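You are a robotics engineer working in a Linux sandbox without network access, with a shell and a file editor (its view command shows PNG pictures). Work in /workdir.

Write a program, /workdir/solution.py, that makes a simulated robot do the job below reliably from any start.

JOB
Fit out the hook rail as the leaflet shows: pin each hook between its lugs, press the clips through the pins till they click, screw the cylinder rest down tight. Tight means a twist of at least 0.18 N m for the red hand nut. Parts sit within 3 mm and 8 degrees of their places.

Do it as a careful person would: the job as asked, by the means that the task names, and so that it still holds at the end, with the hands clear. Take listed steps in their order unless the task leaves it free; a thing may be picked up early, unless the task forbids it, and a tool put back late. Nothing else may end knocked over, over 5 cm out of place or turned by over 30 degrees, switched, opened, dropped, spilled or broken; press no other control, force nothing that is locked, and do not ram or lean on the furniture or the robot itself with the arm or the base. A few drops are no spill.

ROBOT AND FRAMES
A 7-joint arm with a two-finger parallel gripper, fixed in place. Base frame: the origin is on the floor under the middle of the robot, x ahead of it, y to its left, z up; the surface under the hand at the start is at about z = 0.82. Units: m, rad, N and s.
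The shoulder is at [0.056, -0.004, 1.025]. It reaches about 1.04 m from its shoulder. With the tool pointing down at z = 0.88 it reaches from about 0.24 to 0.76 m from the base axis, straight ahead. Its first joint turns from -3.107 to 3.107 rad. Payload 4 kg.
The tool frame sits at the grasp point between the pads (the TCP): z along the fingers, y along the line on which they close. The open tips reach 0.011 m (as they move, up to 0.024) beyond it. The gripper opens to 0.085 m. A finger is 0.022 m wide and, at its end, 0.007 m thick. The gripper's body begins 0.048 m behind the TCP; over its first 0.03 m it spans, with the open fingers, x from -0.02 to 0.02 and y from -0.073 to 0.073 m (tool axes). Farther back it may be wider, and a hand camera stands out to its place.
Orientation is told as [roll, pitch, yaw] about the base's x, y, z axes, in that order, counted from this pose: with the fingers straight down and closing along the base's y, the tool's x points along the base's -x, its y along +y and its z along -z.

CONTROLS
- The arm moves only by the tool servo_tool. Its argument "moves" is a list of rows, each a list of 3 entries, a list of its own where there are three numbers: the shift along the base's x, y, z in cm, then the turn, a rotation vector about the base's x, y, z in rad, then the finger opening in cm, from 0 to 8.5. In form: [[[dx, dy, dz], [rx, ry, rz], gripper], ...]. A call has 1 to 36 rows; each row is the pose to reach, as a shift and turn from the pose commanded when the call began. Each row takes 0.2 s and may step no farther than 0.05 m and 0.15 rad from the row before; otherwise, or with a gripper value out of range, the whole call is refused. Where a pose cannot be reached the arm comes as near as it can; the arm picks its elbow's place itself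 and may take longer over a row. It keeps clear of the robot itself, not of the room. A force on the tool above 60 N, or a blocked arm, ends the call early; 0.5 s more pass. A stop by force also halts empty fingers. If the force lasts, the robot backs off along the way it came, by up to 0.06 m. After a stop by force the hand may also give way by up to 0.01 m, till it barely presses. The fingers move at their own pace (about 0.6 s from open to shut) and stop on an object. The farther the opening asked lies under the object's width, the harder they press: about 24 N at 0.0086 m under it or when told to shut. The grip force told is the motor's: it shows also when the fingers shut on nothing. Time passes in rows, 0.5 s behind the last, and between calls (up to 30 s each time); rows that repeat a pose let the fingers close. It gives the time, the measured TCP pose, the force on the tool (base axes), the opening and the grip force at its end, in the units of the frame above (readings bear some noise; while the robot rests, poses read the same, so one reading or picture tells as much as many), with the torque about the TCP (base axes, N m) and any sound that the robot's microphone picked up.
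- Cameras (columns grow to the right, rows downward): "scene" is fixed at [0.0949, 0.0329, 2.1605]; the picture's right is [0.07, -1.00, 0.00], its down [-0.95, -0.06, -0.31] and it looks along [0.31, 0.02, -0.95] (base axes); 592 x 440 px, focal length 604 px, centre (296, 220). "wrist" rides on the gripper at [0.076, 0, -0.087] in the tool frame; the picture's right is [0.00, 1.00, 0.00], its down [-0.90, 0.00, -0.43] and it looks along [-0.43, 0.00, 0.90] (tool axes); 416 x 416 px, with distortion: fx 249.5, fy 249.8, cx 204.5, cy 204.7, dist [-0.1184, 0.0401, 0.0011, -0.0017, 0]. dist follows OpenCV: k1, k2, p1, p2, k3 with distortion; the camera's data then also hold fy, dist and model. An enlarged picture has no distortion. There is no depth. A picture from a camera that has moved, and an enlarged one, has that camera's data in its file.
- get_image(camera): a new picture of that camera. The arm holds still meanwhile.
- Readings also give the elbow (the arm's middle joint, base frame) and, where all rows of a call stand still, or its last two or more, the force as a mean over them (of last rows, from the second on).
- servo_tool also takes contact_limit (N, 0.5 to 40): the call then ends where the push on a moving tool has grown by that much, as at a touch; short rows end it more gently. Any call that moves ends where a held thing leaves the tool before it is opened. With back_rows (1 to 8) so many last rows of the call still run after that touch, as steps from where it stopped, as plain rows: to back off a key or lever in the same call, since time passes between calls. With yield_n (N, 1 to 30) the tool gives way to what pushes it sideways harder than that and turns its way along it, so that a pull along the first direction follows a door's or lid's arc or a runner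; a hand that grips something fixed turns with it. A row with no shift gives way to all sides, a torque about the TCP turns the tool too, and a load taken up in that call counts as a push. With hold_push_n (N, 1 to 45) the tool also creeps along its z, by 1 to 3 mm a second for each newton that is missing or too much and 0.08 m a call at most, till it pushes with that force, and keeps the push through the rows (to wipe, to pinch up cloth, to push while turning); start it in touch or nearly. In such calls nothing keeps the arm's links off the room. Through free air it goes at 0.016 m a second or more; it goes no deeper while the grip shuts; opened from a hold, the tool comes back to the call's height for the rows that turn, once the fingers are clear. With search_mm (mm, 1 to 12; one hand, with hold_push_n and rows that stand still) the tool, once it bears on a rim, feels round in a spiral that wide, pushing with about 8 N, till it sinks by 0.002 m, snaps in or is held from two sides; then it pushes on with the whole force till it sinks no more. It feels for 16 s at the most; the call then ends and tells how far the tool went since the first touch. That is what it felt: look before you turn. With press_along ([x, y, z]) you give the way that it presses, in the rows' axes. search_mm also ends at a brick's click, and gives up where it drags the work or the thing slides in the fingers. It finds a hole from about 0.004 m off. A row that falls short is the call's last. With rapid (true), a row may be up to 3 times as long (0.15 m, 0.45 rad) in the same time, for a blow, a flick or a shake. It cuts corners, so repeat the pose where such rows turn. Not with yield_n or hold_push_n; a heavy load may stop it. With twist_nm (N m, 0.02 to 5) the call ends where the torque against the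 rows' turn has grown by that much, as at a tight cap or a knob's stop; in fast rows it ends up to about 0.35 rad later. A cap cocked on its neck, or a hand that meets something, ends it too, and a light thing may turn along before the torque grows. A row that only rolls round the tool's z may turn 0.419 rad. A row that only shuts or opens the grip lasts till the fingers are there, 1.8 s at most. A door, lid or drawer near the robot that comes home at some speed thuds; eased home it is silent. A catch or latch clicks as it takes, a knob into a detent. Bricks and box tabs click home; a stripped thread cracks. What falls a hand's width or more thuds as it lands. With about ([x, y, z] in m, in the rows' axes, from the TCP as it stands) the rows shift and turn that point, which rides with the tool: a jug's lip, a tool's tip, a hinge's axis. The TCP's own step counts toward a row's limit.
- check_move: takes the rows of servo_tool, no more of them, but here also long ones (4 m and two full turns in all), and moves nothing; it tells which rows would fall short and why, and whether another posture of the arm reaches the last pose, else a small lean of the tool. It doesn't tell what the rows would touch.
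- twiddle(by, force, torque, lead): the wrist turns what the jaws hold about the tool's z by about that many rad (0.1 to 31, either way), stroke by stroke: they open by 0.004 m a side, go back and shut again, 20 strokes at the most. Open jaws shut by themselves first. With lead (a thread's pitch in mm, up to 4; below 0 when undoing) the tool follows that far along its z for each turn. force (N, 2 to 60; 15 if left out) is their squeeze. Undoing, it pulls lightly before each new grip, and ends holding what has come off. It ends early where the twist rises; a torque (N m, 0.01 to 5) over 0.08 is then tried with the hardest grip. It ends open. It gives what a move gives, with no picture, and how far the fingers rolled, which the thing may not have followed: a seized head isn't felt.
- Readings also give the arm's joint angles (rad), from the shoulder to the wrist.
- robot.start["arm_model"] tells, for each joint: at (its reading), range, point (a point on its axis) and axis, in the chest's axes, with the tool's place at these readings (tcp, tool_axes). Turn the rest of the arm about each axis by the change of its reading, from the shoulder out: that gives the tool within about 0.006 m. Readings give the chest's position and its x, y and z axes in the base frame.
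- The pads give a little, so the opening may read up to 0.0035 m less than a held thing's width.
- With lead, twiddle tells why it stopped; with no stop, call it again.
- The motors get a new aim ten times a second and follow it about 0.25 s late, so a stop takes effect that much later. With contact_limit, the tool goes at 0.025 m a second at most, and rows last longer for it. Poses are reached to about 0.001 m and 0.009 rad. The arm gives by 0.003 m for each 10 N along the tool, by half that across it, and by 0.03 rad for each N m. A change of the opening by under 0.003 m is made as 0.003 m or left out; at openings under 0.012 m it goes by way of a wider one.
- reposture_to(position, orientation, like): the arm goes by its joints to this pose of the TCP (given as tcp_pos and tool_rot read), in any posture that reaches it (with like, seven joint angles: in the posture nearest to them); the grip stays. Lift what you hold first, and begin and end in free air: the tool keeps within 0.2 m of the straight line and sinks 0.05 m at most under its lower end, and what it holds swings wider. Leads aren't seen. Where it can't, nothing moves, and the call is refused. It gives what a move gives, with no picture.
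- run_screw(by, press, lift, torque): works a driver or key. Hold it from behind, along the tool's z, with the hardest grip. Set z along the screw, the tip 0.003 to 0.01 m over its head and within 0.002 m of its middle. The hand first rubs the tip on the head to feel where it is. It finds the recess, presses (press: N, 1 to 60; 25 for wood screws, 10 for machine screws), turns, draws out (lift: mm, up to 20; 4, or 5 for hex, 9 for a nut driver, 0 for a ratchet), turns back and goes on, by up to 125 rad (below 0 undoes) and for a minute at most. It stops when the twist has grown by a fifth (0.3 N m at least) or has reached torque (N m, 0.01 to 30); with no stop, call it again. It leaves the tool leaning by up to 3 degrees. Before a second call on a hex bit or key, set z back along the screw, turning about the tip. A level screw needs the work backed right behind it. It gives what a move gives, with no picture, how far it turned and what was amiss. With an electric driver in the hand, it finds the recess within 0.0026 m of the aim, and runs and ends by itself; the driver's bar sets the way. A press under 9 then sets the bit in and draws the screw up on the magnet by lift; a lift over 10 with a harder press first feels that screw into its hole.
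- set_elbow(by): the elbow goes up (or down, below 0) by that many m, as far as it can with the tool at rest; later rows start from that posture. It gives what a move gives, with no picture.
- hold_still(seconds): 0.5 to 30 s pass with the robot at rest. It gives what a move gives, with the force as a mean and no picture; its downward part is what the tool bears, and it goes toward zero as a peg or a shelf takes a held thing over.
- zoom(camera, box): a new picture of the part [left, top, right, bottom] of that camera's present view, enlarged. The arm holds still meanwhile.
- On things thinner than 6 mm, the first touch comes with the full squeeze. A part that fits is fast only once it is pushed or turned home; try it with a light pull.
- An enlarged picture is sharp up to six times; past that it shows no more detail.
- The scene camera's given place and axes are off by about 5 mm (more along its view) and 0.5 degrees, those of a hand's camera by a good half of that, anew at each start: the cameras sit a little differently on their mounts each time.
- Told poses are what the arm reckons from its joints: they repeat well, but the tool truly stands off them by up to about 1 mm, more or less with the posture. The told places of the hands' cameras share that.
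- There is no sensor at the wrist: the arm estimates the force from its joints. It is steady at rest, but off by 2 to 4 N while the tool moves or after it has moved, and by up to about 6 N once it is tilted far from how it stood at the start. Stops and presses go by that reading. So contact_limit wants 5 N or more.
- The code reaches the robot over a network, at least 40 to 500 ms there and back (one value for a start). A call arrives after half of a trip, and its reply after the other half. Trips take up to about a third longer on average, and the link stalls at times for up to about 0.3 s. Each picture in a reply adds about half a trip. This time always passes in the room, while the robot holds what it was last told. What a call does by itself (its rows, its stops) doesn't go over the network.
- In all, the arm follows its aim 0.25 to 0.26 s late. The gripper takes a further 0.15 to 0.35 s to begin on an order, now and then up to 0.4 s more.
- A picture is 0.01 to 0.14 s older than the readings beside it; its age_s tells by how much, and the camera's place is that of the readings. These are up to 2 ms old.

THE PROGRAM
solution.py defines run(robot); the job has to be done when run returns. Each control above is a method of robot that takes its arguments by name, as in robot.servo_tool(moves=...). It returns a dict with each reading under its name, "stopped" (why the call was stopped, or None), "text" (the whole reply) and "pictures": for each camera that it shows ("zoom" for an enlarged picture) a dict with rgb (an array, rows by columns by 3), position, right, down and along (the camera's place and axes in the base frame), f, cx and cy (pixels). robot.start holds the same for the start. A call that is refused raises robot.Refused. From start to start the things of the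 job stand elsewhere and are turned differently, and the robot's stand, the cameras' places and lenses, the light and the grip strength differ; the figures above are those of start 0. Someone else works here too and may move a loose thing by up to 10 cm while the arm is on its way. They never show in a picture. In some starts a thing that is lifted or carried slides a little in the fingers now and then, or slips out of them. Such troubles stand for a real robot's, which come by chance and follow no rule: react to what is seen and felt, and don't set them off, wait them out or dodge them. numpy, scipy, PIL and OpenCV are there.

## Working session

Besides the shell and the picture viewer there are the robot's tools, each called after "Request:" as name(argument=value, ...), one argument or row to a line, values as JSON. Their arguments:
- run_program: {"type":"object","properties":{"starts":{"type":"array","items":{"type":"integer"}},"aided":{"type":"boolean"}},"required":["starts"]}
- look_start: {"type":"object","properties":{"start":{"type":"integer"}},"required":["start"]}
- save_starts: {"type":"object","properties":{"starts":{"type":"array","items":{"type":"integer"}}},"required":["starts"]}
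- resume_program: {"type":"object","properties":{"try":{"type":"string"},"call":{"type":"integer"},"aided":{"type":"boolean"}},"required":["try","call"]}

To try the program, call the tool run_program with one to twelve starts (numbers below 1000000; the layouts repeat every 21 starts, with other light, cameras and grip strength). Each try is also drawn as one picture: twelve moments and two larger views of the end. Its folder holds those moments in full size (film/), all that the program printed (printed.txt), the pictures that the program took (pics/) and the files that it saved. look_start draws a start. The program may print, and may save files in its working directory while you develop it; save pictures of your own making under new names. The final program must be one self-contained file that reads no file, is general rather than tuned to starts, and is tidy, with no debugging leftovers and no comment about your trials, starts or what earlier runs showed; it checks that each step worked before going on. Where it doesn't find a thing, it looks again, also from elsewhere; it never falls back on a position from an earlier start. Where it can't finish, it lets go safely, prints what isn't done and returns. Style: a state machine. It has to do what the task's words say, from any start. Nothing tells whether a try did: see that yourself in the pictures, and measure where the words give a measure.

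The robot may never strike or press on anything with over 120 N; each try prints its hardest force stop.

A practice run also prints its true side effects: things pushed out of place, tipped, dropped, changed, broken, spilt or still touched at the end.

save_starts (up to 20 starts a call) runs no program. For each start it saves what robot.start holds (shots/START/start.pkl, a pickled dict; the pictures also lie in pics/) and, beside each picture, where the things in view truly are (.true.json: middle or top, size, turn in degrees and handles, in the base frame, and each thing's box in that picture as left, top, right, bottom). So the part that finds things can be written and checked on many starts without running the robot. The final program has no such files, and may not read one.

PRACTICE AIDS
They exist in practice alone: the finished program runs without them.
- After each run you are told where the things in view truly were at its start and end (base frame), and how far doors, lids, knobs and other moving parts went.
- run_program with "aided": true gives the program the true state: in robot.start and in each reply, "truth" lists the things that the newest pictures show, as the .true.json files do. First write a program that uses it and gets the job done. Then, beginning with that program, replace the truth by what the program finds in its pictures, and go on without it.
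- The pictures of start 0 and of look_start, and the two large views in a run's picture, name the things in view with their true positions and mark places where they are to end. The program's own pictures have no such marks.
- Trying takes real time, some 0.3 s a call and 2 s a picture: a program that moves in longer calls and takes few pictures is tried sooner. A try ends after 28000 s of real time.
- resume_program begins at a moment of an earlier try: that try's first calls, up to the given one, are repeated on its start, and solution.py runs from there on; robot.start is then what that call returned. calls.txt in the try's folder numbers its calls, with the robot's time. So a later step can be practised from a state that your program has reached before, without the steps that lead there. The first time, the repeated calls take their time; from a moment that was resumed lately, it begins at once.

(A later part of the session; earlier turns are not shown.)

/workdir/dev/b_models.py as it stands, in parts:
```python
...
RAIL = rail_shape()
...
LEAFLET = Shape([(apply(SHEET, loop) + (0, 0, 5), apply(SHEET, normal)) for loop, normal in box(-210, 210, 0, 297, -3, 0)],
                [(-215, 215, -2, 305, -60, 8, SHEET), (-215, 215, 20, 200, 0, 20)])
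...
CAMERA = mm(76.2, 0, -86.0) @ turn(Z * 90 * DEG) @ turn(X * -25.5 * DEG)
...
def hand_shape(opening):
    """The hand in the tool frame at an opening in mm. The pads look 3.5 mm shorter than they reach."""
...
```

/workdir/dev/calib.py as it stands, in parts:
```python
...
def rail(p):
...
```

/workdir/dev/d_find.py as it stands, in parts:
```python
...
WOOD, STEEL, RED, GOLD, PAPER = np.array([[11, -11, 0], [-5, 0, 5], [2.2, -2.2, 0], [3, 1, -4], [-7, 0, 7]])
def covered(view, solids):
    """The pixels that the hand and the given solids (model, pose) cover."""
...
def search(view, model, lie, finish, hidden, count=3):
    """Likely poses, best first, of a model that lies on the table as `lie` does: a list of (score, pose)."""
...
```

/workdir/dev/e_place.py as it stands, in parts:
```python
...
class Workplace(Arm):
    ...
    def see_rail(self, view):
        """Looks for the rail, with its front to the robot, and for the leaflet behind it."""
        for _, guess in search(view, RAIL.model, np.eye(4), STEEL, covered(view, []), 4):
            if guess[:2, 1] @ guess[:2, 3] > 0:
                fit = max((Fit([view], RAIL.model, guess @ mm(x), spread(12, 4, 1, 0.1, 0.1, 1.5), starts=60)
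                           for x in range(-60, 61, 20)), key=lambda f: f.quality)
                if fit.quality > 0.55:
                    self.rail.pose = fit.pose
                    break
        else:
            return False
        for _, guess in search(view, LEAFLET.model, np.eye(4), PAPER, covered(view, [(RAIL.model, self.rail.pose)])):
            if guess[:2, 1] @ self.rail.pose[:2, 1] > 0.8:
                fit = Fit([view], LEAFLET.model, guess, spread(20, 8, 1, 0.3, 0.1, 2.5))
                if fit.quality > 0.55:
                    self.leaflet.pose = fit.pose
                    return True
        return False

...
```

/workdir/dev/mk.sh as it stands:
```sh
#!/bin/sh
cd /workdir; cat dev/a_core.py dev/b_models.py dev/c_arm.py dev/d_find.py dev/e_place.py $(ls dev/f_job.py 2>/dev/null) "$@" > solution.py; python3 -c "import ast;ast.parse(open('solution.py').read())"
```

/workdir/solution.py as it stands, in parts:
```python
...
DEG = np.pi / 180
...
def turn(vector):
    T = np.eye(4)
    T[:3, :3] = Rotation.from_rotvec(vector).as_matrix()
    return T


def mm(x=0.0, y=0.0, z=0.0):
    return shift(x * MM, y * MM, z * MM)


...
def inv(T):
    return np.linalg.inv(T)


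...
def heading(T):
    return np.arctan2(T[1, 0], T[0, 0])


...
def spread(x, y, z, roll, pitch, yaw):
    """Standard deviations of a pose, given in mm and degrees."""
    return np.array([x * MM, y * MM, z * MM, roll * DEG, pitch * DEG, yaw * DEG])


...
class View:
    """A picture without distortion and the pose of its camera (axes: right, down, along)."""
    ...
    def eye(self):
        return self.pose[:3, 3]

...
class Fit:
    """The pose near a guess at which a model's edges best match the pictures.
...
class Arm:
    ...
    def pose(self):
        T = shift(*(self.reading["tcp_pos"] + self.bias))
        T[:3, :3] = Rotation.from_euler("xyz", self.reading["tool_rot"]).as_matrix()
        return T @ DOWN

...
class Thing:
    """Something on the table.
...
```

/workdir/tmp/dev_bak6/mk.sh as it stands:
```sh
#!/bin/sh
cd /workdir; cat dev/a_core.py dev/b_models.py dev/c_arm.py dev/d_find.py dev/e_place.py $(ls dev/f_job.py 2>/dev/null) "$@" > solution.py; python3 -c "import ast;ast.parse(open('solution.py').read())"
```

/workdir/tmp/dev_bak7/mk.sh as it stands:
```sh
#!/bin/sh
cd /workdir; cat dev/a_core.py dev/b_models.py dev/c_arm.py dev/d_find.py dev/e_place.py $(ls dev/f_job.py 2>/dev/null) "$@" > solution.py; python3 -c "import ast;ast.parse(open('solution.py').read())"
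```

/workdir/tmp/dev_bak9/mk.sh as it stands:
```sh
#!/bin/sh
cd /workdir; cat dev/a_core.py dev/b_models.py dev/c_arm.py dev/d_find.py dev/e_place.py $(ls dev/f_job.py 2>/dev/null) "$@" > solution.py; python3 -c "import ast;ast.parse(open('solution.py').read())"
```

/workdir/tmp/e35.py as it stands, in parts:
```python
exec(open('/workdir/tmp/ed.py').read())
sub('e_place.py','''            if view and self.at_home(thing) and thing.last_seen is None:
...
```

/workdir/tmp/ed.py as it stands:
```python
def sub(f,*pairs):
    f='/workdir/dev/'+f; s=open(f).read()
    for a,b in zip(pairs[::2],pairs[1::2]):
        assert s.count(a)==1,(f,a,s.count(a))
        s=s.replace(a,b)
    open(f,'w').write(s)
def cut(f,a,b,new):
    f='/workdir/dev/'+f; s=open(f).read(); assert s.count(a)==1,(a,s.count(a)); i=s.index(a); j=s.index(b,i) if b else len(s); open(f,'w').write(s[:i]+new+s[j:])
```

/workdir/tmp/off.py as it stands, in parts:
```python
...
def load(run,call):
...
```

Request:
run_program(
  starts=[58,64,237,225,232,208],
  aided=true,
)

```text
start 58: the program ran to its end; ended at 22 s after 15 calls; force stops 0; side effects: none; picture: runs/071_start58/film.png
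truly, at the start (base frame, m): cylinder hook middle [0.057, 0.512, 0.873], turned -80.0 degrees; clevis pin middle [0.275, 0.228, 0.831], turned -51.0 degrees; hose hook middle [0.047, 0.577, 0.865], turned -80.0 degrees; clevis pin middle [0.379, 0.246, 0.845], turned 81.0 degrees; cylinder rest middle [0.262, 0.437, 0.828], turned 14.0 degrees; hitch clip middle [0.431, 0.224, 0.852], turned -9.0 degrees; hitch clip middle [0.439, 0.279, 0.852], turned -9.0 degrees; red hand nut middle [0.185, 0.329, 0.83], turned 23.0 degrees; pin block middle [0.379, 0.25, 0.832], turned -9.0 degrees; hook block middle [0.06, 0.546, 0.829], turned -80.0 degrees
truly, at the end (base frame, m): cylinder hook middle [0.057, 0.512, 0.873], turned -80.0 degrees; clevis pin middle [0.275, 0.228, 0.831], turned -51.0 degrees; hose hook middle [0.047, 0.577, 0.865], turned -80.0 degrees; clevis pin middle [0.379, 0.246, 0.845], turned 81.0 degrees; cylinder rest middle [0.262, 0.437, 0.828], turned 14.0 degrees; hitch clip middle [0.431, 0.224, 0.852], turned -9.0 degrees; hitch clip middle [0.439, 0.279, 0.852], turned -9.0 degrees; red hand nut middle [0.185, 0.329, 0.83], turned 23.0 degrees; pin block middle [0.379, 0.25, 0.832], turned -9.0 degrees; leaflet middle [0.467, 0.608, 0.953], turned -54.0 degrees
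  see_rail False [ 1.08  0.16  0.06  1.26 -0.02  1.29  0.03]
  see_rail True [ 0.61  0.16  0.02  1.26 -0.01  1.28  0.02]

start 64: the program ran to its end; ended at 24 s after 15 calls; force stops 0; side effects: none; picture: runs/071_start64/film.png
truly, at the start (base frame, m): cylinder hook middle [0.039, 0.536, 0.873], turned -47.0 degrees; clevis pin middle [0.345, 0.259, 0.832], turned 104.0 degrees; hose hook middle [-0.005, 0.585, 0.865], turned -47.0 degrees; clevis pin middle [0.436, 0.216, 0.845], turned 59.0 degrees; cylinder rest middle [0.191, 0.396, 0.828], turned 110.0 degrees; hitch clip middle [0.476, 0.176, 0.852], turned -31.0 degrees; hitch clip middle [0.505, 0.223, 0.852], turned -31.0 degrees; red hand nut middle [0.364, 0.353, 0.83], turned -61.0 degrees; hook block middle [0.023, 0.566, 0.829], turned -47.0 degrees
truly, at the end (base frame, m): cylinder hook middle [0.039, 0.536, 0.873], turned -47.0 degrees; clevis pin middle [0.345, 0.259, 0.832], turned 104.0 degrees; hose hook middle [-0.005, 0.585, 0.865], turned -47.0 degrees; clevis pin middle [0.436, 0.216, 0.845], turned 59.0 degrees; cylinder rest middle [0.191, 0.396, 0.828], turned 110.0 degrees; hitch clip middle [0.476, 0.176, 0.852], turned -31.0 degrees; hitch clip middle [0.505, 0.223, 0.852], turned -31.0 degrees; red hand nut middle [0.364, 0.353, 0.83], turned -61.0 degrees; leaflet middle [0.515, 0.518, 0.953], turned -47.0 degrees; pin block middle [0.438, 0.219, 0.832], turned -31.0 degrees
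  see_rail False [ 1.09  0.16  0.08  1.26 -0.03  1.28  0.03]
  see_rail True [ 0.6   0.17 -0.    1.25  0.    1.29  0.01]

start 237: the program ran to its end; ended at 15 s after 9 calls; force stops 0; side effects: none; picture: runs/071_start237/film.png
truly, at the start (base frame, m): cylinder hook middle [0.217, 0.542, 0.873], turned -14.0 degrees; clevis pin middle [0.413, 0.224, 0.834], turned -63.0 degrees; hose hook middle [0.153, 0.559, 0.865], turned -14.0 degrees; clevis pin middle [0.502, 0.199, 0.845], turned 67.0 degrees; cylinder rest middle [0.318, 0.399, 0.828], turned 2.0 degrees; hitch clip middle [0.547, 0.165, 0.852], turned -23.0 degrees; hitch clip middle [0.569, 0.217, 0.852], turned -23.0 degrees; red hand nut middle [0.478, 0.477, 0.83], turned 134.0 degrees; pin block middle [0.503, 0.203, 0.832], turned -23.0 degrees
truly, at the end (base frame, m): cylinder hook middle [0.217, 0.542, 0.873], turned -14.0 degrees; clevis pin middle [0.413, 0.224, 0.834], turned -63.0 degrees; hose hook middle [0.153, 0.559, 0.865], turned -14.0 degrees; clevis pin middle [0.502, 0.199, 0.845], turned 67.0 degrees; cylinder rest middle [0.318, 0.399, 0.828], turned 2.0 degrees; hitch clip middle [0.547, 0.165, 0.852], turned -23.0 degrees; hitch clip middle [0.569, 0.217, 0.852], turned -23.0 degrees; red hand nut middle [0.478, 0.477, 0.83], turned 134.0 degrees; leaflet middle [0.566, 0.614, 0.953], turned -42.0 degrees; hook block middle [0.187, 0.558, 0.829], turned -14.0 degrees
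  see_rail True [ 0.97  0.17  0.04  1.25 -0.02  1.28  0.02]

start 225: the program ran to its end; ended at 16 s after 9 calls; force stops 0; side effects: none; picture: runs/071_start225/film.png
truly, at the start (base frame, m): cylinder hook middle [0.658, 0.041, 0.873], turned -135.0 degrees; clevis pin middle [0.4, -0.484, 0.845], turned -34.0 degrees; hose hook middle [0.706, 0.087, 0.865], turned -135.0 degrees; clevis pin middle [0.369, -0.529, 0.845], turned -34.0 degrees; cylinder rest middle [0.568, -0.094, 0.828], turned -124.0 degrees; hitch clip middle [0.327, -0.567, 0.852], turned -124.0 degrees; hitch clip middle [0.373, -0.599, 0.852], turned -124.0 degrees; red hand nut middle [0.419, -0.156, 0.83], turned -77.0 degrees; hook block middle [0.688, 0.058, 0.829], turned -135.0 degrees
truly, at the end (base frame, m): cylinder hook middle [0.658, 0.041, 0.873], turned -135.0 degrees; clevis pin middle [0.4, -0.484, 0.845], turned -34.0 degrees; hose hook middle [0.706, 0.087, 0.865], turned -135.0 degrees; clevis pin middle [0.369, -0.529, 0.845], turned -34.0 degrees; cylinder rest middle [0.568, -0.094, 0.828], turned -124.0 degrees; hitch clip middle [0.327, -0.567, 0.852], turned -124.0 degrees; hitch clip middle [0.373, -0.599, 0.852], turned -124.0 degrees; red hand nut middle [0.419, -0.156, 0.83], turned -77.0 degrees; leaflet middle [0.765, -0.316, 0.953], turned -121.0 degrees
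  see_rail True [-0.39  0.14  0.01  1.28 -0.01  1.27  0.02]

start 232: the program ran to its end; ended at 24 s after 15 calls; force stops 0; side effects: none; picture: runs/071_start232/film.png
truly, at the start (base frame, m): cylinder hook middle [0.039, 0.536, 0.873], turned -47.0 degrees; clevis pin middle [0.345, 0.259, 0.832], turned 104.0 degrees; hose hook middle [-0.005, 0.585, 0.865], turned -47.0 degrees; clevis pin middle [0.436, 0.216, 0.845], turned 59.0 degrees; cylinder rest middle [0.191, 0.396, 0.828], turned 110.0 degrees; hitch clip middle [0.476, 0.175, 0.852], turned -31.0 degrees; hitch clip middle [0.505, 0.223, 0.852], turned -31.0 degrees; red hand nut middle [0.364, 0.353, 0.83], turned -61.0 degrees; hook block middle [0.023, 0.566, 0.829], turned -47.0 degrees
truly, at the end (base frame, m): cylinder hook middle [0.039, 0.536, 0.873], turned -47.0 degrees; clevis pin middle [0.345, 0.259, 0.832], turned 104.0 degrees; hose hook middle [-0.005, 0.585, 0.865], turned -47.0 degrees; clevis pin middle [0.436, 0.216, 0.845], turned 59.0 degrees; cylinder rest middle [0.191, 0.396, 0.828], turned 110.0 degrees; hitch clip middle [0.476, 0.175, 0.852], turned -31.0 degrees; hitch clip middle [0.505, 0.223, 0.852], turned -31.0 degrees; red hand nut middle [0.364, 0.353, 0.83], turned -61.0 degrees; leaflet middle [0.515, 0.518, 0.953], turned -47.0 degrees; pin block middle [0.438, 0.219, 0.832], turned -31.0 degrees
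  see_rail False [ 1.02  0.16 -0.01  1.25 -0.01  1.29  0.02]
  see_rail True [ 0.61  0.16  0.01  1.26 -0.01  1.27  0.02]

start 208: the program ran to its end; ended at 15 s after 9 calls; force stops 0; side effects: none; picture: runs/071_start208/film.png
truly, at the start (base frame, m): cylinder hook middle [0.137, 0.642, 0.873], turned -30.0 degrees; clevis pin middle [0.499, 0.213, 0.845], turned 66.0 degrees; hose hook middle [0.08, 0.677, 0.865], turned -30.0 degrees; clevis pin middle [0.549, 0.191, 0.845], turned 66.0 degrees; cylinder rest middle [0.259, 0.434, 0.828], turned -128.0 degrees; hitch clip middle [0.593, 0.155, 0.852], turned -24.0 degrees; hitch clip middle [0.616, 0.206, 0.852], turned -24.0 degrees; red hand nut middle [0.683, 0.394, 0.83], turned -88.0 degrees
truly, at the end (base frame, m): cylinder hook middle [0.137, 0.642, 0.873], turned -30.0 degrees; clevis pin middle [0.499, 0.213, 0.845], turned 66.0 degrees; hose hook middle [0.08, 0.677, 0.865], turned -30.0 degrees; clevis pin middle [0.549, 0.191, 0.845], turned 66.0 degrees; cylinder rest middle [0.259, 0.434, 0.828], turned -128.0 degrees; hitch clip middle [0.593, 0.155, 0.852], turned -24.0 degrees; hitch clip middle [0.616, 0.206, 0.852], turned -24.0 degrees; red hand nut middle [0.683, 0.394, 0.83], turned -88.0 degrees; leaflet middle [0.422, 0.656, 0.953], turned -50.0 degrees
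  see_rail True [ 1.01  0.16 -0.02  1.26 -0.    1.28  0.01]
```

```bash
cd /workdir; ls runs/071_start58/pics runs/071_start64/pics | head -40; cat > /tmp/t.py <<'EOF'
import sys,json,glob,cv2,numpy as np
sys.path.insert(0,'/workdir')
from solution import *
np.set_printoptions(precision=3,suppress=True,linewidth=200)
ims=[]
for r in ('58','64','232'):
    fs=sorted(glob.glob(f'/workdir/runs/071_start{r}/pics/*_zoom.png'))
    for f in (fs[2],fs[5]):
        p=json.load(open(f[:-4]+'.json')); im=cv2.imread(f); p['rgb']=im[...,::-1]; v=View(p); v.occluders=[(hand_shape(85).model,v.told@inv(CAMERA))]
        ims.append(cv2.resize(im,(420,420))); rail=None
        for sc,g in search(v,RAIL.model,np.eye(4),STEEL,covered(v,[]),4):
            if g[:2,1]@g[:2,3]>0:
                fit=max((Fit([v],RAIL.model,g@mm(x),spread(12,4,1,.1,.1,1.5),starts=60) for x in range(-60,61,20)),key=lambda f:f.quality)
                print(r,f[-12:],'rail',round(sc,2),round(fit.quality,2),fit.pose[:3,3],round(heading(fit.pose)/DEG))
                if fit.quality>.55: rail=fit.pose;break
        if rail is not None:
            for sc,g in search(v,LEAFLET.model,np.eye(4),PAPER,covered(v,[(RAIL.model,rail)])):
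                fit=Fit([v],LEAFLET.model,g,spread(20,8,1,.3,.1,2.5)); print('     leaflet',round(sc,2),round(g[:2,1]@rail[:2,1],2),round(fit.quality,2),fit.pose[:3,3],round(heading(fit.pose)/DEG))
cv2.imwrite('/workdir/tmp/a.png',np.vstack([np.hstack(ims[0::2]),np.hstack(ims[1::2])]))
EOF
python3 /tmp/t.py; grep -n "def search" -A48 dev/d_find.py; grep -n "LEAFLET" dev/b_models.py; grep -n "def leaflet" -A14 dev/b_models.py
```

```text
runs/071_start58/pics:
000_scene.json
000_scene.png
000_wrist.json
000_wrist.png
008_zoom.json
008_zoom.png
009_zoom.json
009_zoom.png
010_zoom.json
010_zoom.png
015_zoom.json
015_zoom.png
016_zoom.json
016_zoom.png
017_zoom.json
017_zoom.png

runs/071_start64/pics:
000_scene.json
000_scene.png
000_wrist.json
000_wrist.png
009_zoom.json
009_zoom.png
010_zoom.json
010_zoom.png
011_zoom.json
011_zoom.png
016_zoom.json
016_zoom.png
017_zoom.json
017_zoom.png
018_zoom.json
018_zoom.png
58 010_zoom.png rail 0.63 0.44 [0.348 0.466 0.82 ] -50
58 010_zoom.png rail 0.54 0.41 [0.393 0.227 0.82 ] -121
58 017_zoom.png rail 0.65 0.76 [0.35  0.463 0.82 ] -45
     leaflet 0.7 0.99 0.88 [0.391 0.549 0.821] -54
     leaflet 0.62 -0.03 0.77 [0.662 0.527 0.82 ] 45
     leaflet 0.56 0.02 0.62 [0.907 0.161 0.82 ] 45
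64 011_zoom.png rail 0.62 0.73 [0.352 0.466 0.82 ] -45
     leaflet 0.75 1.0 0.74 [0.449 0.454 0.822] -48
     leaflet 0.53 0.22 0.48 [0.398 0.776 0.82 ] -118
     leaflet 0.49 0.34 0.25 [-0.044  0.379  0.82 ] -115
64 018_zoom.png rail 0.64 0.75 [0.35  0.464 0.82 ] -45
     leaflet 0.79 1.0 0.71 [0.451 0.451 0.821] -47
     leaflet 0.58 0.02 0.74 [0.909 0.156 0.82 ] 45
     leaflet 0.56 0.29 0.51 [0.757 0.399 0.82 ] 32
232 011_zoom.png rail 0.62 0.43 [0.35  0.467 0.82 ] -50
232 011_zoom.png rail 0.53 0.35 [0.387 0.692 0.82 ] 55
232 018_zoom.png rail 0.64 0.77 [0.35  0.466 0.82 ] -45
     leaflet 0.79 1.0 0.77 [0.454 0.455 0.819] -47
     leaflet 0.6 0.03 0.74 [0.911 0.157 0.82 ] 45
     leaflet 0.56 0.19 0.41 [0.693 0.361 0.82 ] 32
37:def search(view, model, lie, finish, hidden, count=3):
38-    """Likely poses, best first, of a model that lies on the table as `lie` does: a list of (score, pose)."""
39-    pairs, reach = rim_pairs(model, lie)
40-    middle = apply(lie, model.centre) * (1, 1, 0)
41-    pairs = (pairs - middle + Z * TABLE).astype(np.float32)
42-    pixel = view.pixel(view.on_level(view.size / 2, TABLE))
43-    step = max(reach, 1.5 * pixel)
44-    yaws = np.arange(0, 2 * np.pi, min(1.5 * step / model.radius, 20 * DEG))
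45-    grid = np.mgrid[0:view.size[0]:step / pixel, 0:view.size[1]:step / pixel].reshape(2, -1).T
46-    grid = grid[view.ray(grid)[:, 2] < -0.5]
47-    spots = view.on_level(grid, TABLE + apply(lie, model.centre)[2])[:, :2]
48-    axes = view.pose[:3, :3].astype(np.float32)
49-
50-    def rate(trials, image, points):
51-        c, s = np.cos(trials[:, 2:, None]), np.sin(trials[:, 2:, None])
52-        x = c * points[..., 0] - s * points[..., 1] + trials[:, :1, None] - np.float32(view.eye[0])
53-        y = s * points[..., 0] + c * points[..., 1] + trials[:, 1:2, None] - np.float32(view.eye[1])
54-        z = points[..., 2] - np.float32(view.eye[2])
55-        u, v, depth = (x * a[0] + y * a[1] + z * a[2] for a in axes.T)
56-        column, row = (np.clip(q / depth * view.f + float(o) + 1.5, 0, n + 1).astype(np.int32)
57-                       for q, o, n in zip((u, v), view.centre, view.size))
58-        values = image[row, column]
59-        return np.nan_to_num(np.clip(values[:, 0] - values[:, 1], 0, 1), nan=0.3).mean(1)
60-
61-    if finish is None:
62-        change = view.tone - np.log(cv2.medianBlur(view.rgb, int(20 * MM / pixel) * 2 + 1).astype(np.float32) + 25)
63-        likeness = np.minimum(np.hypot(change.mean(2) / 0.17, (change[..., 0] - change[..., 2]) / 0.1), 1.5)
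64-    else:
65-        likeness = view.tone @ finish.astype(np.float32)
66-    soft, sharp = (np.pad(np.where(hidden, np.nan, cv2.GaussianBlur(likeness, (0, 0), blur)), 1, constant_values=np.nan)
67-                   for blur in (0.35 * step / pixel, 0.4))
68-    trials = np.c_[np.tile(spots, (len(yaws), 1)), np.repeat(yaws, len(spots))].astype(np.float32)
69-    scores = np.concatenate([rate(part, soft, pairs[:, ::3]) for part in np.array_split(trials, len(yaws))])
70-    trials = trials[np.argsort(-scores)[:6000]]
71-    trials = trials[np.argsort(-rate(trials, soft, pairs))[:300]]
72-    random, size = np.random.default_rng(0), np.array([step, step, step / model.radius])
73-    for share in (0.5, 0.4, 0.3, 0.2, 0.1):
74-        moves = random.normal(size=(len(trials), 16, 3)) * size * share
75-        moves[:, 0] = 0
76-        near = (trials[:, None] + moves).astype(np.float32)
77-        scores = rate(near.reshape(-1, 3), sharp, pairs).reshape(len(trials), -1)
78-        trials, scores = near[np.arange(len(near)), scores.argmax(1)], scores.max(1)
79-    found = []
80-    while len(found) < count and scores.max() > 0.45:
81-        x, y, yaw = best = trials[scores.argmax()].astype(float)
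82-        found.append((float(scores.max()), placed(x, y, TABLE, yaw) @ shift(*-middle) @ lie))
83-        scores[(np.linalg.norm(trials[:, :2] - best[:2], axis=1) < model.radius / 2) & (np.cos(trials[:, 2] - yaw) > 0)] = 0
84-    return found
85-
130:LEAFLET = Shape([(apply(SHEET, loop) + (0, 0, 5), apply(SHEET, normal)) for loop, normal in box(-210, 210, 0, 297, -3, 0)],
```

View /workdir/tmp/a.png

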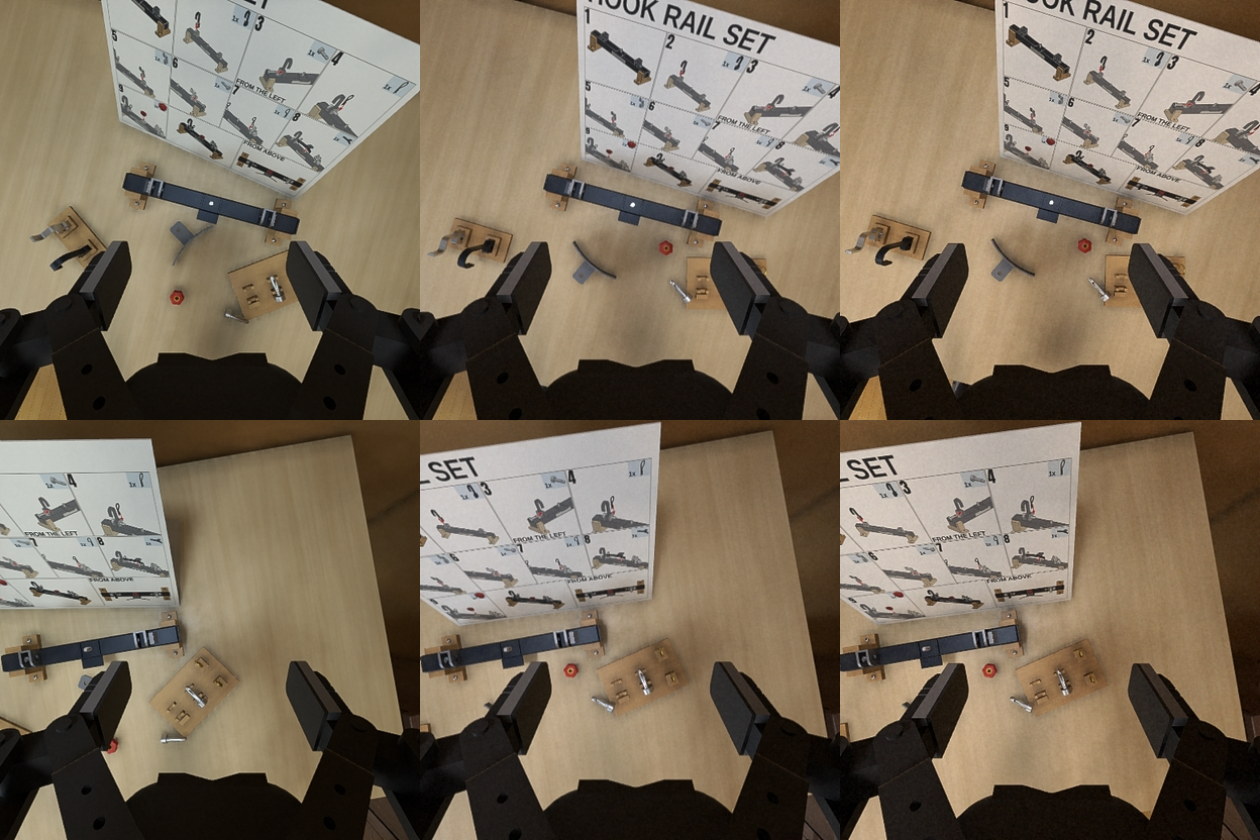

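```bash
cd /workdir; cat > /tmp/e.py <<'EOF'
exec(open('/workdir/tmp/ed.py').read())
sub('e_place.py',
'''                fit = max((Fit([view], RAIL.model, guess @ mm(x), spread(12, 4, 1, 0.1, 0.1, 1.5), starts=60)
                           for x in range(-60, 61, 20)), key=lambda f: f.quality)
''',
'''                near = [guess @ turn(Z * a * DEG) @ mm(x) for a, x in product((0, -4, 4, -8, 8), range(-60, 61, 20))]
                fit = max((Fit([view], RAIL.model, T, spread(12, 4, 1, 0.1, 0.1, 1.5), starts=60) for T in near),
                          key=lambda f: f.quality)
''')
EOF
python3 /tmp/e.py; dev/mk.sh; nproc; cat > /tmp/t.py <<'EOF'
import os; os.environ['OMP_NUM_THREADS']=os.environ['OPENBLAS_NUM_THREADS']='1'
import sys,json,glob,cv2,time,numpy as np
sys.path.insert(0,'/workdir')
from solution import *
from multiprocessing import Pool
np.set_printoptions(precision=3,suppress=True,linewidth=200)
class J(Workplace):
    def __init__(s): s.rail,s.leaflet=Thing('r',RAIL,STEEL),Thing('l',LEAFLET,PAPER)
def one(d):
    f=sorted(glob.glob(d+'/pics/*_zoom.png'))
    if len(f)<3: return d+' -'
    f=f[2]; p=json.load(open(f[:-4]+'.json')); p['rgb']=cv2.imread(f)[...,::-1]; v=View(p); v.occluders=[(hand_shape(85).model,v.told@inv(CAMERA))]
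    j=J(); t=time.time(); ok=j.see_rail(v)
    return f"{d[14:]} {ok} {round(time.time()-t,1)}s "+' '.join(f"{t.pose[:2,3]} {heading(t.pose)/DEG:.1f}" for t in (j.rail,j.leaflet) if t.pose is not None)
ds=sorted(d for k in ('071','067','066','064','061') for d in glob.glob(f'/workdir/runs/{k}_*'))
with Pool(4) as P:
    for r in P.imap(one,ds): print(r,flush=True)
EOF
timeout 150 python3 /tmp/t.py
```

```text
2
061_start20 True 4.6s [0.412 0.393] -45.2 [0.402 0.53 ] -63.5
061_start43 True 4.0s [0.347 0.466] -45.3 [0.443 0.448] -47.3
061_start44 True 4.4s [0.381 0.428] -44.7 [0.422 0.549] -51.4
061_start45 True 4.8s [0.626 0.185] -90.2 [0.762 0.23 ] -91.9
061_start46 True 4.4s [ 0.677 -0.065] -90.1 [ 0.782 -0.007] -85.1
061_start51 True 4.2s [0.382 0.428] -45.7 [0.381 0.548] -42.7
064_start41 True 4.4s [0.414 0.397] -44.7 [0.403 0.534] -62.8
064_start47 True 4.5s [0.385 0.501] -45.0 [0.505 0.527] -39.3
064_start48 True 4.3s [0.453 0.427] -45.0 [0.502 0.537] -41.5
064_start49 True 4.2s [0.385 0.429] -45.5 [0.396 0.566] -49.3
064_start50 True 4.9s [ 0.643 -0.242] -135.1 [ 0.774 -0.258] -127.9
064_start52 True 4.7s [0.576 0.085] -89.9 [0.683 0.053] -80.6
066_start53 True 4.2s [0.385 0.431] -44.8 [0.498 0.454] -42.4
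066_start54 True 4.5s [0.347 0.537] -45.4 [0.416 0.602] -36.4
066_start55 True 4.2s [0.42  0.397] -45.4 [0.591 0.44 ] -46.0
066_start56 True 4.1s [0.349 0.465] -45.0 [0.448 0.572] -48.1
066_start57 True 4.3s [ 0.569 -0.241] -134.9 [ 0.68 -0.27] -121.4
066_start62 True 4.3s [0.418 0.396] -45.1 [0.409 0.532] -62.7
/workdir/runs/067_start58 -
067_start59 True 4.2s [0.454 0.429] -45.2 [0.487 0.52 ] -40.2
067_start60 True 4.5s [0.385 0.501] -45.2 [0.485 0.611] -42.2
067_start61 True 4.3s [0.345 0.465] -45.0 [0.346 0.591] -49.8
067_start63 True 4.5s [0.622 0.083] -90.1 [ 0.716 -0.03 ] -83.9
/workdir/runs/067_start64 -
071_start208 True 4.5s [0.346 0.465] -45.3 [0.35 0.59] -49.6
071_start225 True 4.4s [ 0.574 -0.237] -135.0 [ 0.684 -0.262] -121.4
071_start232 True 4.0s [0.35  0.467] -45.1 [0.457 0.453] -47.4
071_start237 True 4.1s [0.453 0.432] -45.0 [0.503 0.542] -41.4
071_start58 True 3.5s [0.349 0.466] -45.0 [0.391 0.55 ] -53.8
071_start64 True 3.4s [0.352 0.466] -44.8 [0.449 0.454] -47.6
```

```bash
cd /workdir; dev/mk.sh; cp solution.py tmp/final_v3.py; grep -c "dev only" solution.py; awk 'length>125' solution.py; diff tmp/final_v2.py solution.py; md5sum solution.py
```

```text
0
716c716
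<         """Goes to a pose high above the table by the joints, into the plain elbow-up posture."""
---
>         """Goes to a pose high above the table: by the joints into the plain elbow-up posture, or else straight."""
719c719,722
<         self.call("reposture_to", position=position.tolist(), orientation=angles.tolist(), like=like.tolist())
---
>         try:
>             self.call("reposture_to", position=position.tolist(), orientation=angles.tolist(), like=like.tolist())
>         except Trouble:
>             self.move(goal, then=goal)
1200,1201c1203,1205
<                 fit = max((Fit([view], RAIL.model, guess @ mm(x), spread(12, 4, 1, 0.1, 0.1, 1.5), starts=60)
<                            for x in range(-60, 61, 20)), key=lambda f: f.quality)
---
>                 near = [guess @ turn(Z * a * DEG) @ mm(x) for a, x in product((0, -4, 4, -8, 8), range(-60, 61, 20))]
>                 fit = max((Fit([view], RAIL.model, T, spread(12, 4, 1, 0.1, 0.1, 1.5), starts=60) for T in near),
>                           key=lambda f: f.quality)
2003c2007
<         middle = self.kinematics.bearing(scene.on_level(scene.size / 2, TABLE))
---
>         middle = min(self.kinematics.bearing(scene.on_level(scene.size / 2, TABLE)), MAST - 25 * DEG)
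2005c2009
<         for bearing in middle + np.array([0, 25, -25, 50, -50]) * DEG:
---
>         for bearing in np.minimum(middle + np.array([0, -25, 25, -50, 50]) * DEG, MAST - 15 * DEG):
a01e0b1ed83334545c08e9a4b1157bdc  solution.py
```

Request:
run_program(
  starts=[226,85,65,66,67,68],
)

```text
start 226: the program ran to its end; ended at 1205 s after 451 calls; force stops 0; side effects: none; picture: runs/072_start226/film.png
truly, at the start (base frame, m): cylinder hook middle [0.057, 0.512, 0.873], turned -80.0 degrees; clevis pin middle [0.275, 0.228, 0.831], turned -51.0 degrees; hose hook middle [0.047, 0.577, 0.865], turned -80.0 degrees; clevis pin middle [0.379, 0.246, 0.845], turned 81.0 degrees; cylinder rest middle [0.262, 0.437, 0.828], turned 14.0 degrees; hitch clip middle [0.431, 0.224, 0.852], turned -9.0 degrees; hitch clip middle [0.439, 0.279, 0.852], turned -9.0 degrees; red hand nut middle [0.185, 0.329, 0.83], turned 23.0 degrees; pin block middle [0.379, 0.25, 0.832], turned -9.0 degrees; hook block middle [0.06, 0.546, 0.829], turned -80.0 degrees; leaflet middle [0.467, 0.608, 0.953], turned -54.0 degrees
truly, at the end (base frame, m): cylinder hook middle [0.267, 0.534, 0.931], turned -45.0 degrees; clevis pin middle [0.418, 0.395, 0.901], turned 134.0 degrees; hose hook middle [0.415, 0.388, 0.923], turned -45.0 degrees; clevis pin middle [0.275, 0.539, 0.901], turned -44.0 degrees; cylinder rest middle [0.335, 0.456, 0.894], turned -45.0 degrees; hitch clip middle [0.293, 0.536, 0.91], turned -45.0 degrees; hitch clip middle [0.401, 0.398, 0.91], turned 135.0 degrees; red hand nut middle [0.347, 0.467, 0.9], turned -52.0 degrees; leaflet middle [0.467, 0.608, 0.953], turned -54.0 degrees; pin block middle [0.379, 0.251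, 0.832], turned -8.0 degrees; hook block middle [0.06, 0.546, 0.829], turned -80.0 degrees
The hook rail is fitted out.

start 85: the program ran to its end; ended at 968 s after 388 calls; force stops 0; side effects: none; picture: runs/072_start85/film.png
truly, at the start (base frame, m): cylinder hook middle [0.039, 0.536, 0.873], turned -47.0 degrees; clevis pin middle [0.345, 0.259, 0.832], turned 104.0 degrees; hose hook middle [-0.005, 0.585, 0.865], turned -47.0 degrees; clevis pin middle [0.436, 0.216, 0.845], turned 59.0 degrees; cylinder rest middle [0.191, 0.396, 0.828], turned 110.0 degrees; hitch clip middle [0.476, 0.175, 0.852], turned -31.0 degrees; hitch clip middle [0.505, 0.223, 0.852], turned -31.0 degrees; red hand nut middle [0.364, 0.353, 0.83], turned -61.0 degrees; pin block middle [0.438, 0.219, 0.832], turned -31.0 degrees; leaflet middle [0.515, 0.518, 0.953], turned -47.0 degrees
truly, at the end (base frame, m): cylinder hook middle [0.267, 0.534, 0.931], turned -45.0 degrees; clevis pin middle [0.418, 0.395, 0.901], turned 134.0 degrees; hose hook middle [0.415, 0.388, 0.923], turned -45.0 degrees; clevis pin middle [0.275, 0.539, 0.901], turned -44.0 degrees; cylinder rest middle [0.335, 0.455, 0.894], turned -45.0 degrees; hitch clip middle [0.401, 0.398, 0.91], turned 135.0 degrees; hitch clip middle [0.292, 0.535, 0.911], turned -45.0 degrees; red hand nut middle [0.347, 0.467, 0.9], turned -7.0 degrees; leaflet middle [0.515, 0.518, 0.953], turned -47.0 degrees; pin block middle [0.439, 0.22, 0.832], turned -31.0 degrees
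The hook rail is fitted out.

start 65: the program ran to its end; ended at 980 s after 393 calls; force stops 0; side effects: none; picture: runs/072_start65/film.png
truly, at the start (base frame, m): cylinder hook middle [0.094, 0.512, 0.873], turned -83.0 degrees; clevis pin middle [0.448, 0.259, 0.83], turned 74.0 degrees; hose hook middle [0.088, 0.578, 0.865], turned -83.0 degrees; clevis pin middle [0.49, 0.155, 0.845], turned 25.0 degrees; cylinder rest middle [0.32, 0.387, 0.828], turned -80.0 degrees; hitch clip middle [0.501, 0.1, 0.852], turned -65.0 degrees; hitch clip middle [0.552, 0.124, 0.852], turned -65.0 degrees; red hand nut middle [0.388, 0.497, 0.83], turned 161.0 degrees; pin block middle [0.494, 0.157, 0.832], turned -65.0 degrees; leaflet middle [0.498, 0.613, 0.953], turned -52.0 degrees
truly, at the end (base frame, m): cylinder hook middle [0.301, 0.499, 0.931], turned -47.0 degrees; clevis pin middle [0.311, 0.503, 0.901], turned -44.0 degrees; hose hook middle [0.451, 0.352, 0.923], turned -42.0 degrees; clevis pin middle [0.453, 0.36, 0.901], turned 134.0 degrees; cylinder rest middle [0.37, 0.42, 0.894], turned -45.0 degrees; hitch clip middle [0.436, 0.363, 0.91], turned 135.0 degrees; hitch clip middle [0.328, 0.5, 0.91], turned -44.0 degrees; red hand nut middle [0.382, 0.431, 0.9], turned -80.0 degrees; leaflet middle [0.498, 0.613, 0.953], turned -52.0 degrees; pin block middle [0.494, 0.157, 0.832], turned -65.0 degrees; hook block middle [0.099, 0.546, 0.829], turned -83.0 degrees
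The hook rail is fitted out.

start 66: the program ran to its end; ended at 1003 s after 412 calls; force stops 0; side effects: none; picture: runs/072_start66/film.png
truly, at the start (base frame, m): cylinder hook middle [0.511, 0.427, 0.873], turned -53.0 degrees; clevis pin middle [0.67, -0.085, 0.845], turned -30.0 degrees; hose hook middle [0.473, 0.48, 0.865], turned -53.0 degrees; clevis pin middle [0.642, -0.132, 0.845], turned -30.0 degrees; cylinder rest middle [0.475, 0.164, 0.828], turned 45.0 degrees; red hand nut middle [0.683, 0.179, 0.83], turned -61.0 degrees
truly, at the end (base frame, m): cylinder hook middle [0.616, 0.289, 0.931], turned -90.0 degrees; clevis pin middle [0.625, 0.287, 0.901], turned -92.0 degrees; hose hook middle [0.618, 0.081, 0.923], turned -90.0 degrees; clevis pin middle [0.625, 0.084, 0.901], turned 88.0 degrees; cylinder rest middle [0.609, 0.185, 0.894], turned -89.0 degrees; hitch clip middle [0.633, 0.273, 0.911], turned -88.0 degrees; hitch clip middle [0.616, 0.098, 0.911], turned 90.0 degrees; red hand nut middle [0.625, 0.185, 0.9], turned -128.0 degrees; leaflet middle [0.857, 0.228, 0.953], turned -92.0 degrees; hook block middle [0.498, 0.458, 0.829], turned -53.0 degrees; pin block middle [0.645, -0.134, 0.832], turned -120.0 degrees
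The hook rail is fitted out.

start 67: the program ran to its end; ended at 2110 s after 792 calls; force stops 0; side effects: none; picture: runs/072_start67/film.png
truly, at the start (base frame, m): cylinder hook middle [0.671, 0.158, 0.873], turned -84.0 degrees; clevis pin middle [0.576, -0.196, 0.83], turned 92.0 degrees; hose hook middle [0.665, 0.224, 0.865], turned -84.0 degrees; clevis pin middle [0.554, -0.313, 0.845], turned -27.0 degrees; cylinder rest middle [0.563, -0.014, 0.828], turned -40.0 degrees; hitch clip middle [0.517, -0.355, 0.852], turned -117.0 degrees; hitch clip middle [0.567, -0.381, 0.852], turned -117.0 degrees; red hand nut middle [0.764, -0.331, 0.83], turned 38.0 degrees
truly, at the end (base frame, m): cylinder hook middle [0.666, 0.039, 0.931], turned -90.0 degrees; clevis pin middle [0.675, 0.036, 0.901], turned -88.0 degrees; hose hook middle [0.668, -0.169, 0.923], turned -90.0 degrees; clevis pin middle [0.675, -0.166, 0.901], turned 89.0 degrees; cylinder rest middle [0.659, -0.066, 0.894], turned -90.0 degrees; hitch clip middle [0.686, 0.022, 0.91], turned -90.0 degrees; hitch clip middle [0.665, -0.152, 0.91], turned 90.0 degrees; red hand nut middle [0.675, -0.065, 0.9], turned -36.0 degrees; leaflet middle [0.876, 0.001, 0.953], turned -85.0 degrees; hook block middle [0.676, 0.192, 0.829], turned -84.0 degrees; pin block middle [0.559, -0.315, 0.832], turned -117.0 degrees
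Trouble: the arm stopped (stopped in row 7: the held thing left the tool).
Trouble: the arm stopped (stopped in row 9: the held thing left the tool).
Trouble: the arm stopped (stopped in row 5: the held thing left the tool).
The hook rail is fitted out.

start 68: the program ran to its end; ended at 982 s after 389 calls; force stops 0; side effects: none; picture: runs/072_start68/film.png
truly, at the start (base frame, m): cylinder hook middle [0.105, 0.562, 0.873], turned -55.0 degrees; clevis pin middle [0.543, 0.274, 0.845], turned 64.0 degrees; hose hook middle [0.069, 0.617, 0.865], turned -55.0 degrees; clevis pin middle [0.592, 0.25, 0.845], turned 64.0 degrees; cylinder rest middle [0.344, 0.429, 0.828], turned 65.0 degrees; hitch clip middle [0.636, 0.214, 0.852], turned -26.0 degrees; hitch clip middle [0.66, 0.264, 0.852], turned -26.0 degrees; red hand nut middle [0.541, 0.386, 0.83], turned 142.0 degrees; hook block middle [0.094, 0.594, 0.829], turned -55.0 degrees
truly, at the end (base frame, m): cylinder hook middle [0.302, 0.57, 0.931], turned -46.0 degrees; clevis pin middle [0.311, 0.574, 0.901], turned -44.0 degrees; hose hook middle [0.45, 0.423, 0.923], turned -45.0 degrees; clevis pin middle [0.454, 0.43, 0.901], turned 134.0 degrees; cylinder rest middle [0.371, 0.491, 0.894], turned -45.0 degrees; hitch clip middle [0.328, 0.571, 0.91], turned -45.0 degrees; hitch clip middle [0.437, 0.434, 0.911], turned 135.0 degrees; red hand nut middle [0.382, 0.502, 0.9], turned 68.0 degrees; leaflet middle [0.559, 0.602, 0.953], turned -40.0 degrees; hook block middle [0.094, 0.594, 0.829], turned -55.0 degrees; pin block middle [0.594, 0.254, 0.832], turned -25.0 degrees
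Trouble: the cylinder rest is no longer where it was.
The hook rail is fitted out.
```

Request:
run_program(
  starts=[69,70,71,72,73,74],
)

```text
start 69: the program ran to its end; ended at 941 s after 375 calls; force stops 0; side effects: none; picture: runs/073_start69/film.png
truly, at the start (base frame, m): cylinder hook middle [0.216, 0.542, 0.873], turned -14.0 degrees; clevis pin middle [0.413, 0.224, 0.834], turned -63.0 degrees; hose hook middle [0.153, 0.559, 0.865], turned -14.0 degrees; clevis pin middle [0.502, 0.199, 0.845], turned 67.0 degrees; cylinder rest middle [0.318, 0.399, 0.828], turned 2.0 degrees; hitch clip middle [0.547, 0.165, 0.852], turned -23.0 degrees; red hand nut middle [0.478, 0.477, 0.83], turned 134.0 degrees; hook block middle [0.187, 0.559, 0.829], turned -14.0 degrees
truly, at the end (base frame, m): cylinder hook middle [0.373, 0.498, 0.931], turned -45.0 degrees; clevis pin middle [0.381, 0.503, 0.901], turned -45.0 degrees; hose hook middle [0.521, 0.353, 0.923], turned -45.0 degrees; clevis pin middle [0.524, 0.36, 0.901], turned 134.0 degrees; cylinder rest middle [0.442, 0.42, 0.894], turned -44.0 degrees; hitch clip middle [0.507, 0.363, 0.91], turned 135.0 degrees; hitch clip middle [0.399, 0.5, 0.91], turned -45.0 degrees; red hand nut middle [0.453, 0.431, 0.9], turned 82.0 degrees; leaflet middle [0.566, 0.614, 0.953], turned -42.0 degrees; pin block middle [0.503, 0.204, 0.832], turned -23.0 degrees; hook block middle [0.187, 0.559, 0.829], turned -14.0 degrees
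The hook rail is fitted out.

start 70: the program ran to its end; ended at 1043 s after 423 calls; force stops 0; side effects: none; picture: runs/073_start70/film.png
truly, at the start (base frame, m): cylinder hook middle [0.223, 0.61, 0.873], turned -12.0 degrees; clevis pin middle [0.543, 0.293, 0.828], turned 6.0 degrees; hose hook middle [0.159, 0.625, 0.865], turned -12.0 degrees; clevis pin middle [0.612, 0.213, 0.845], turned 43.0 degrees; cylinder rest middle [0.187, 0.411, 0.828], turned -29.0 degrees; hitch clip middle [0.64, 0.164, 0.852], turned -47.0 degrees; hitch clip middle [0.681, 0.203, 0.852], turned -47.0 degrees; red hand nut middle [0.322, 0.342, 0.83], turned -24.0 degrees; hook block middle [0.193, 0.626, 0.829], turned -12.0 degrees
truly, at the end (base frame, m): cylinder hook middle [0.302, 0.499, 0.931], turned -45.0 degrees; clevis pin middle [0.453, 0.359, 0.901], turned 135.0 degrees; hose hook middle [0.45, 0.353, 0.923], turned -45.0 degrees; clevis pin middle [0.31, 0.503, 0.901], turned -44.0 degrees; cylinder rest middle [0.371, 0.42, 0.894], turned -45.0 degrees; hitch clip middle [0.436, 0.363, 0.91], turned 135.0 degrees; hitch clip middle [0.328, 0.5, 0.91], turned -45.0 degrees; red hand nut middle [0.382, 0.431, 0.9], turned -66.0 degrees; leaflet middle [0.464, 0.632, 0.953], turned -49.0 degrees; hook block middle [0.193, 0.626, 0.829], turned -12.0 degrees; pin block middle [0.616, 0.217, 0.832], turned -46.0 degrees
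The hook rail is fitted out.

start 71: the program ran to its end; ended at 1221 s after 485 calls; force stops 0; side effects: none; picture: runs/073_start71/film.png
truly, at the start (base frame, m): cylinder hook middle [0.652, 0.019, 0.873], turned -134.0 degrees; clevis pin middle [0.47, -0.434, 0.827], turned -96.0 degrees; hose hook middle [0.699, 0.066, 0.865], turned -134.0 degrees; clevis pin middle [0.349, -0.432, 0.845], turned -82.0 degrees; cylinder rest middle [0.585, -0.116, 0.828], turned -145.0 degrees; hitch clip middle [0.293, -0.427, 0.852], turned -172.0 degrees; hitch clip middle [0.301, -0.482, 0.852], turned -172.0 degrees; red hand nut middle [0.502, -0.174, 0.83], turned 78.0 degrees; pin block middle [0.35, -0.436, 0.832], turned -172.0 degrees
truly, at the end (base frame, m): cylinder hook middle [0.711, -0.16, 0.931], turned -135.0 degrees; clevis pin middle [0.572, -0.312, 0.901], turned 44.0 degrees; hose hook middle [0.564, -0.309, 0.923], turned -134.0 degrees; clevis pin middle [0.715, -0.169, 0.901], turned -134.0 degrees; cylinder rest middle [0.632, -0.229, 0.894], turned -135.0 degrees; hitch clip middle [0.712, -0.187, 0.91], turned -135.0 degrees; hitch clip middle [0.575, -0.295, 0.91], turned 44.0 degrees; red hand nut middle [0.643, -0.24, 0.9], turned 129.0 degrees; leaflet middle [0.851, -0.316, 0.953], turned -128.0 degrees; hook block middle [0.681, 0.037, 0.829], turned -134.0 degrees
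Trouble: the cylinder rest is no longer where it was.
The hook rail is fitted out.

start 72: the program ran to its end; ended at 3346 s after 1366 calls; force stops 0; side effects: none; picture: runs/073_start72/film.png
truly, at the start (base frame, m): cylinder hook middle [0.17, 0.59, 0.873], turned -33.0 degrees; clevis pin middle [0.522, 0.252, 0.828], turned 179.0 degrees; hose hook middle [0.116, 0.628, 0.865], turned -33.0 degrees; clevis pin middle [0.612, 0.177, 0.845], turned 35.0 degrees; cylinder rest middle [0.194, 0.384, 0.828], turned 97.0 degrees; hitch clip middle [0.632, 0.124, 0.852], turned -55.0 degrees; hitch clip middle [0.678, 0.156, 0.852], turned -55.0 degrees; red hand nut middle [0.368, 0.346, 0.83], turned -119.0 degrees
truly, at the end (base frame, m): cylinder hook middle [0.302, 0.498, 0.931], turned -45.0 degrees; clevis pin middle [0.453, 0.359, 0.901], turned 134.0 degrees; hose hook middle [0.45, 0.352, 0.923], turned -45.0 degrees; clevis pin middle [0.31, 0.503, 0.901], turned -44.0 degrees; cylinder rest middle [0.371, 0.42, 0.894], turned -45.0 degrees; hitch clip middle [0.436, 0.363, 0.91], turned 135.0 degrees; hitch clip middle [0.328, 0.5, 0.91], turned -45.0 degrees; red hand nut middle [0.382, 0.431, 0.9], turned -53.0 degrees; leaflet middle [0.445, 0.623, 0.953], turned -42.0 degrees; hook block middle [0.147, 0.616, 0.829], turned -33.0 degrees
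Trouble: the right pin is no longer where it was.
Trouble: there is no way to take the right pin.
Trouble: there is no way to take the right pin.
Trouble: there is no way to take the right pin.
Trouble: the right pin was not found.
Trouble: there is no way to take the right pin.
Trouble: the hand nut is no longer where it was.
The hook rail is fitted out.

start 73: the program ran to its end; ended at 1033 s after 407 calls; force stops 0; side effects: none; picture: runs/073_start73/film.png
truly, at the start (base frame, m): cylinder hook middle [0.52, 0.368, 0.873], turned -111.0 degrees; clevis pin middle [0.521, -0.094, 0.828], turned 165.0 degrees; hose hook middle [0.545, 0.429, 0.865], turned -111.0 degrees; clevis pin middle [0.5, -0.215, 0.845], turned 0.0 degrees; cylinder rest middle [0.368, 0.174, 0.828], turned 167.0 degrees; hitch clip middle [0.543, -0.27, 0.852], turned -90.0 degrees; red hand nut middle [0.629, -0.242, 0.83], turned -112.0 degrees
truly, at the end (base frame, m): cylinder hook middle [0.566, 0.189, 0.931], turned -90.0 degrees; clevis pin middle [0.575, -0.016, 0.901], turned 89.0 degrees; hose hook middle [0.568, -0.019, 0.923], turned -90.0 degrees; clevis pin middle [0.575, 0.187, 0.901], turned -88.0 degrees; cylinder rest middle [0.558, 0.085, 0.894], turned -90.0 degrees; hitch clip middle [0.566, -0.002, 0.911], turned 90.0 degrees; hitch clip middle [0.586, 0.172, 0.91], turned -91.0 degrees; red hand nut middle [0.575, 0.085, 0.9], turned -159.0 degrees; leaflet middle [0.777, 0.068, 0.953], turned -81.0 degrees; pin block middle [0.504, -0.215, 0.832], turned -90.0 degrees; hook block middle [0.54, 0.396, 0.829], turned -111.0 degrees
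Trouble: the right pin is no longer where it was.
The hook rail is fitted out.

start 74: the program ran to its end; ended at 915 s after 372 calls; force stops 0; side effects: none; picture: runs/073_start74/film.png
truly, at the start (base frame, m): cylinder hook middle [0.251, 0.645, 0.873], turned -48.0 degrees; clevis pin middle [0.486, 0.257, 0.836], turned 56.0 degrees; hose hook middle [0.208, 0.695, 0.865], turned -48.0 degrees; clevis pin middle [0.553, 0.218, 0.845], turned 48.0 degrees; cylinder rest middle [0.328, 0.396, 0.828], turned -17.0 degrees; hitch clip middle [0.585, 0.171, 0.852], turned -42.0 degrees; hitch clip middle [0.622, 0.212, 0.852], turned -42.0 degrees; red hand nut middle [0.172, 0.347, 0.83], turned -92.0 degrees
truly, at the end (base frame, m): cylinder hook middle [0.302, 0.499, 0.931], turned -45.0 degrees; clevis pin middle [0.453, 0.36, 0.901], turned 134.0 degrees; hose hook middle [0.451, 0.352, 0.923], turned -44.0 degrees; clevis pin middle [0.311, 0.503, 0.901], turned -45.0 degrees; cylinder rest middle [0.371, 0.42, 0.894], turned -45.0 degrees; hitch clip middle [0.436, 0.363, 0.91], turned 135.0 degrees; hitch clip middle [0.328, 0.5, 0.91], turned -45.0 degrees; red hand nut middle [0.382, 0.431, 0.9], turned 39.0 degrees; leaflet middle [0.561, 0.525, 0.953], turned -43.0 degrees; pin block middle [0.556, 0.221, 0.832], turned -42.0 degrees; hook block middle [0.236, 0.675, 0.829], turned -48.0 degrees
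Trouble: the hand nut is no longer where it was.
The hook rail is fitted out.
```

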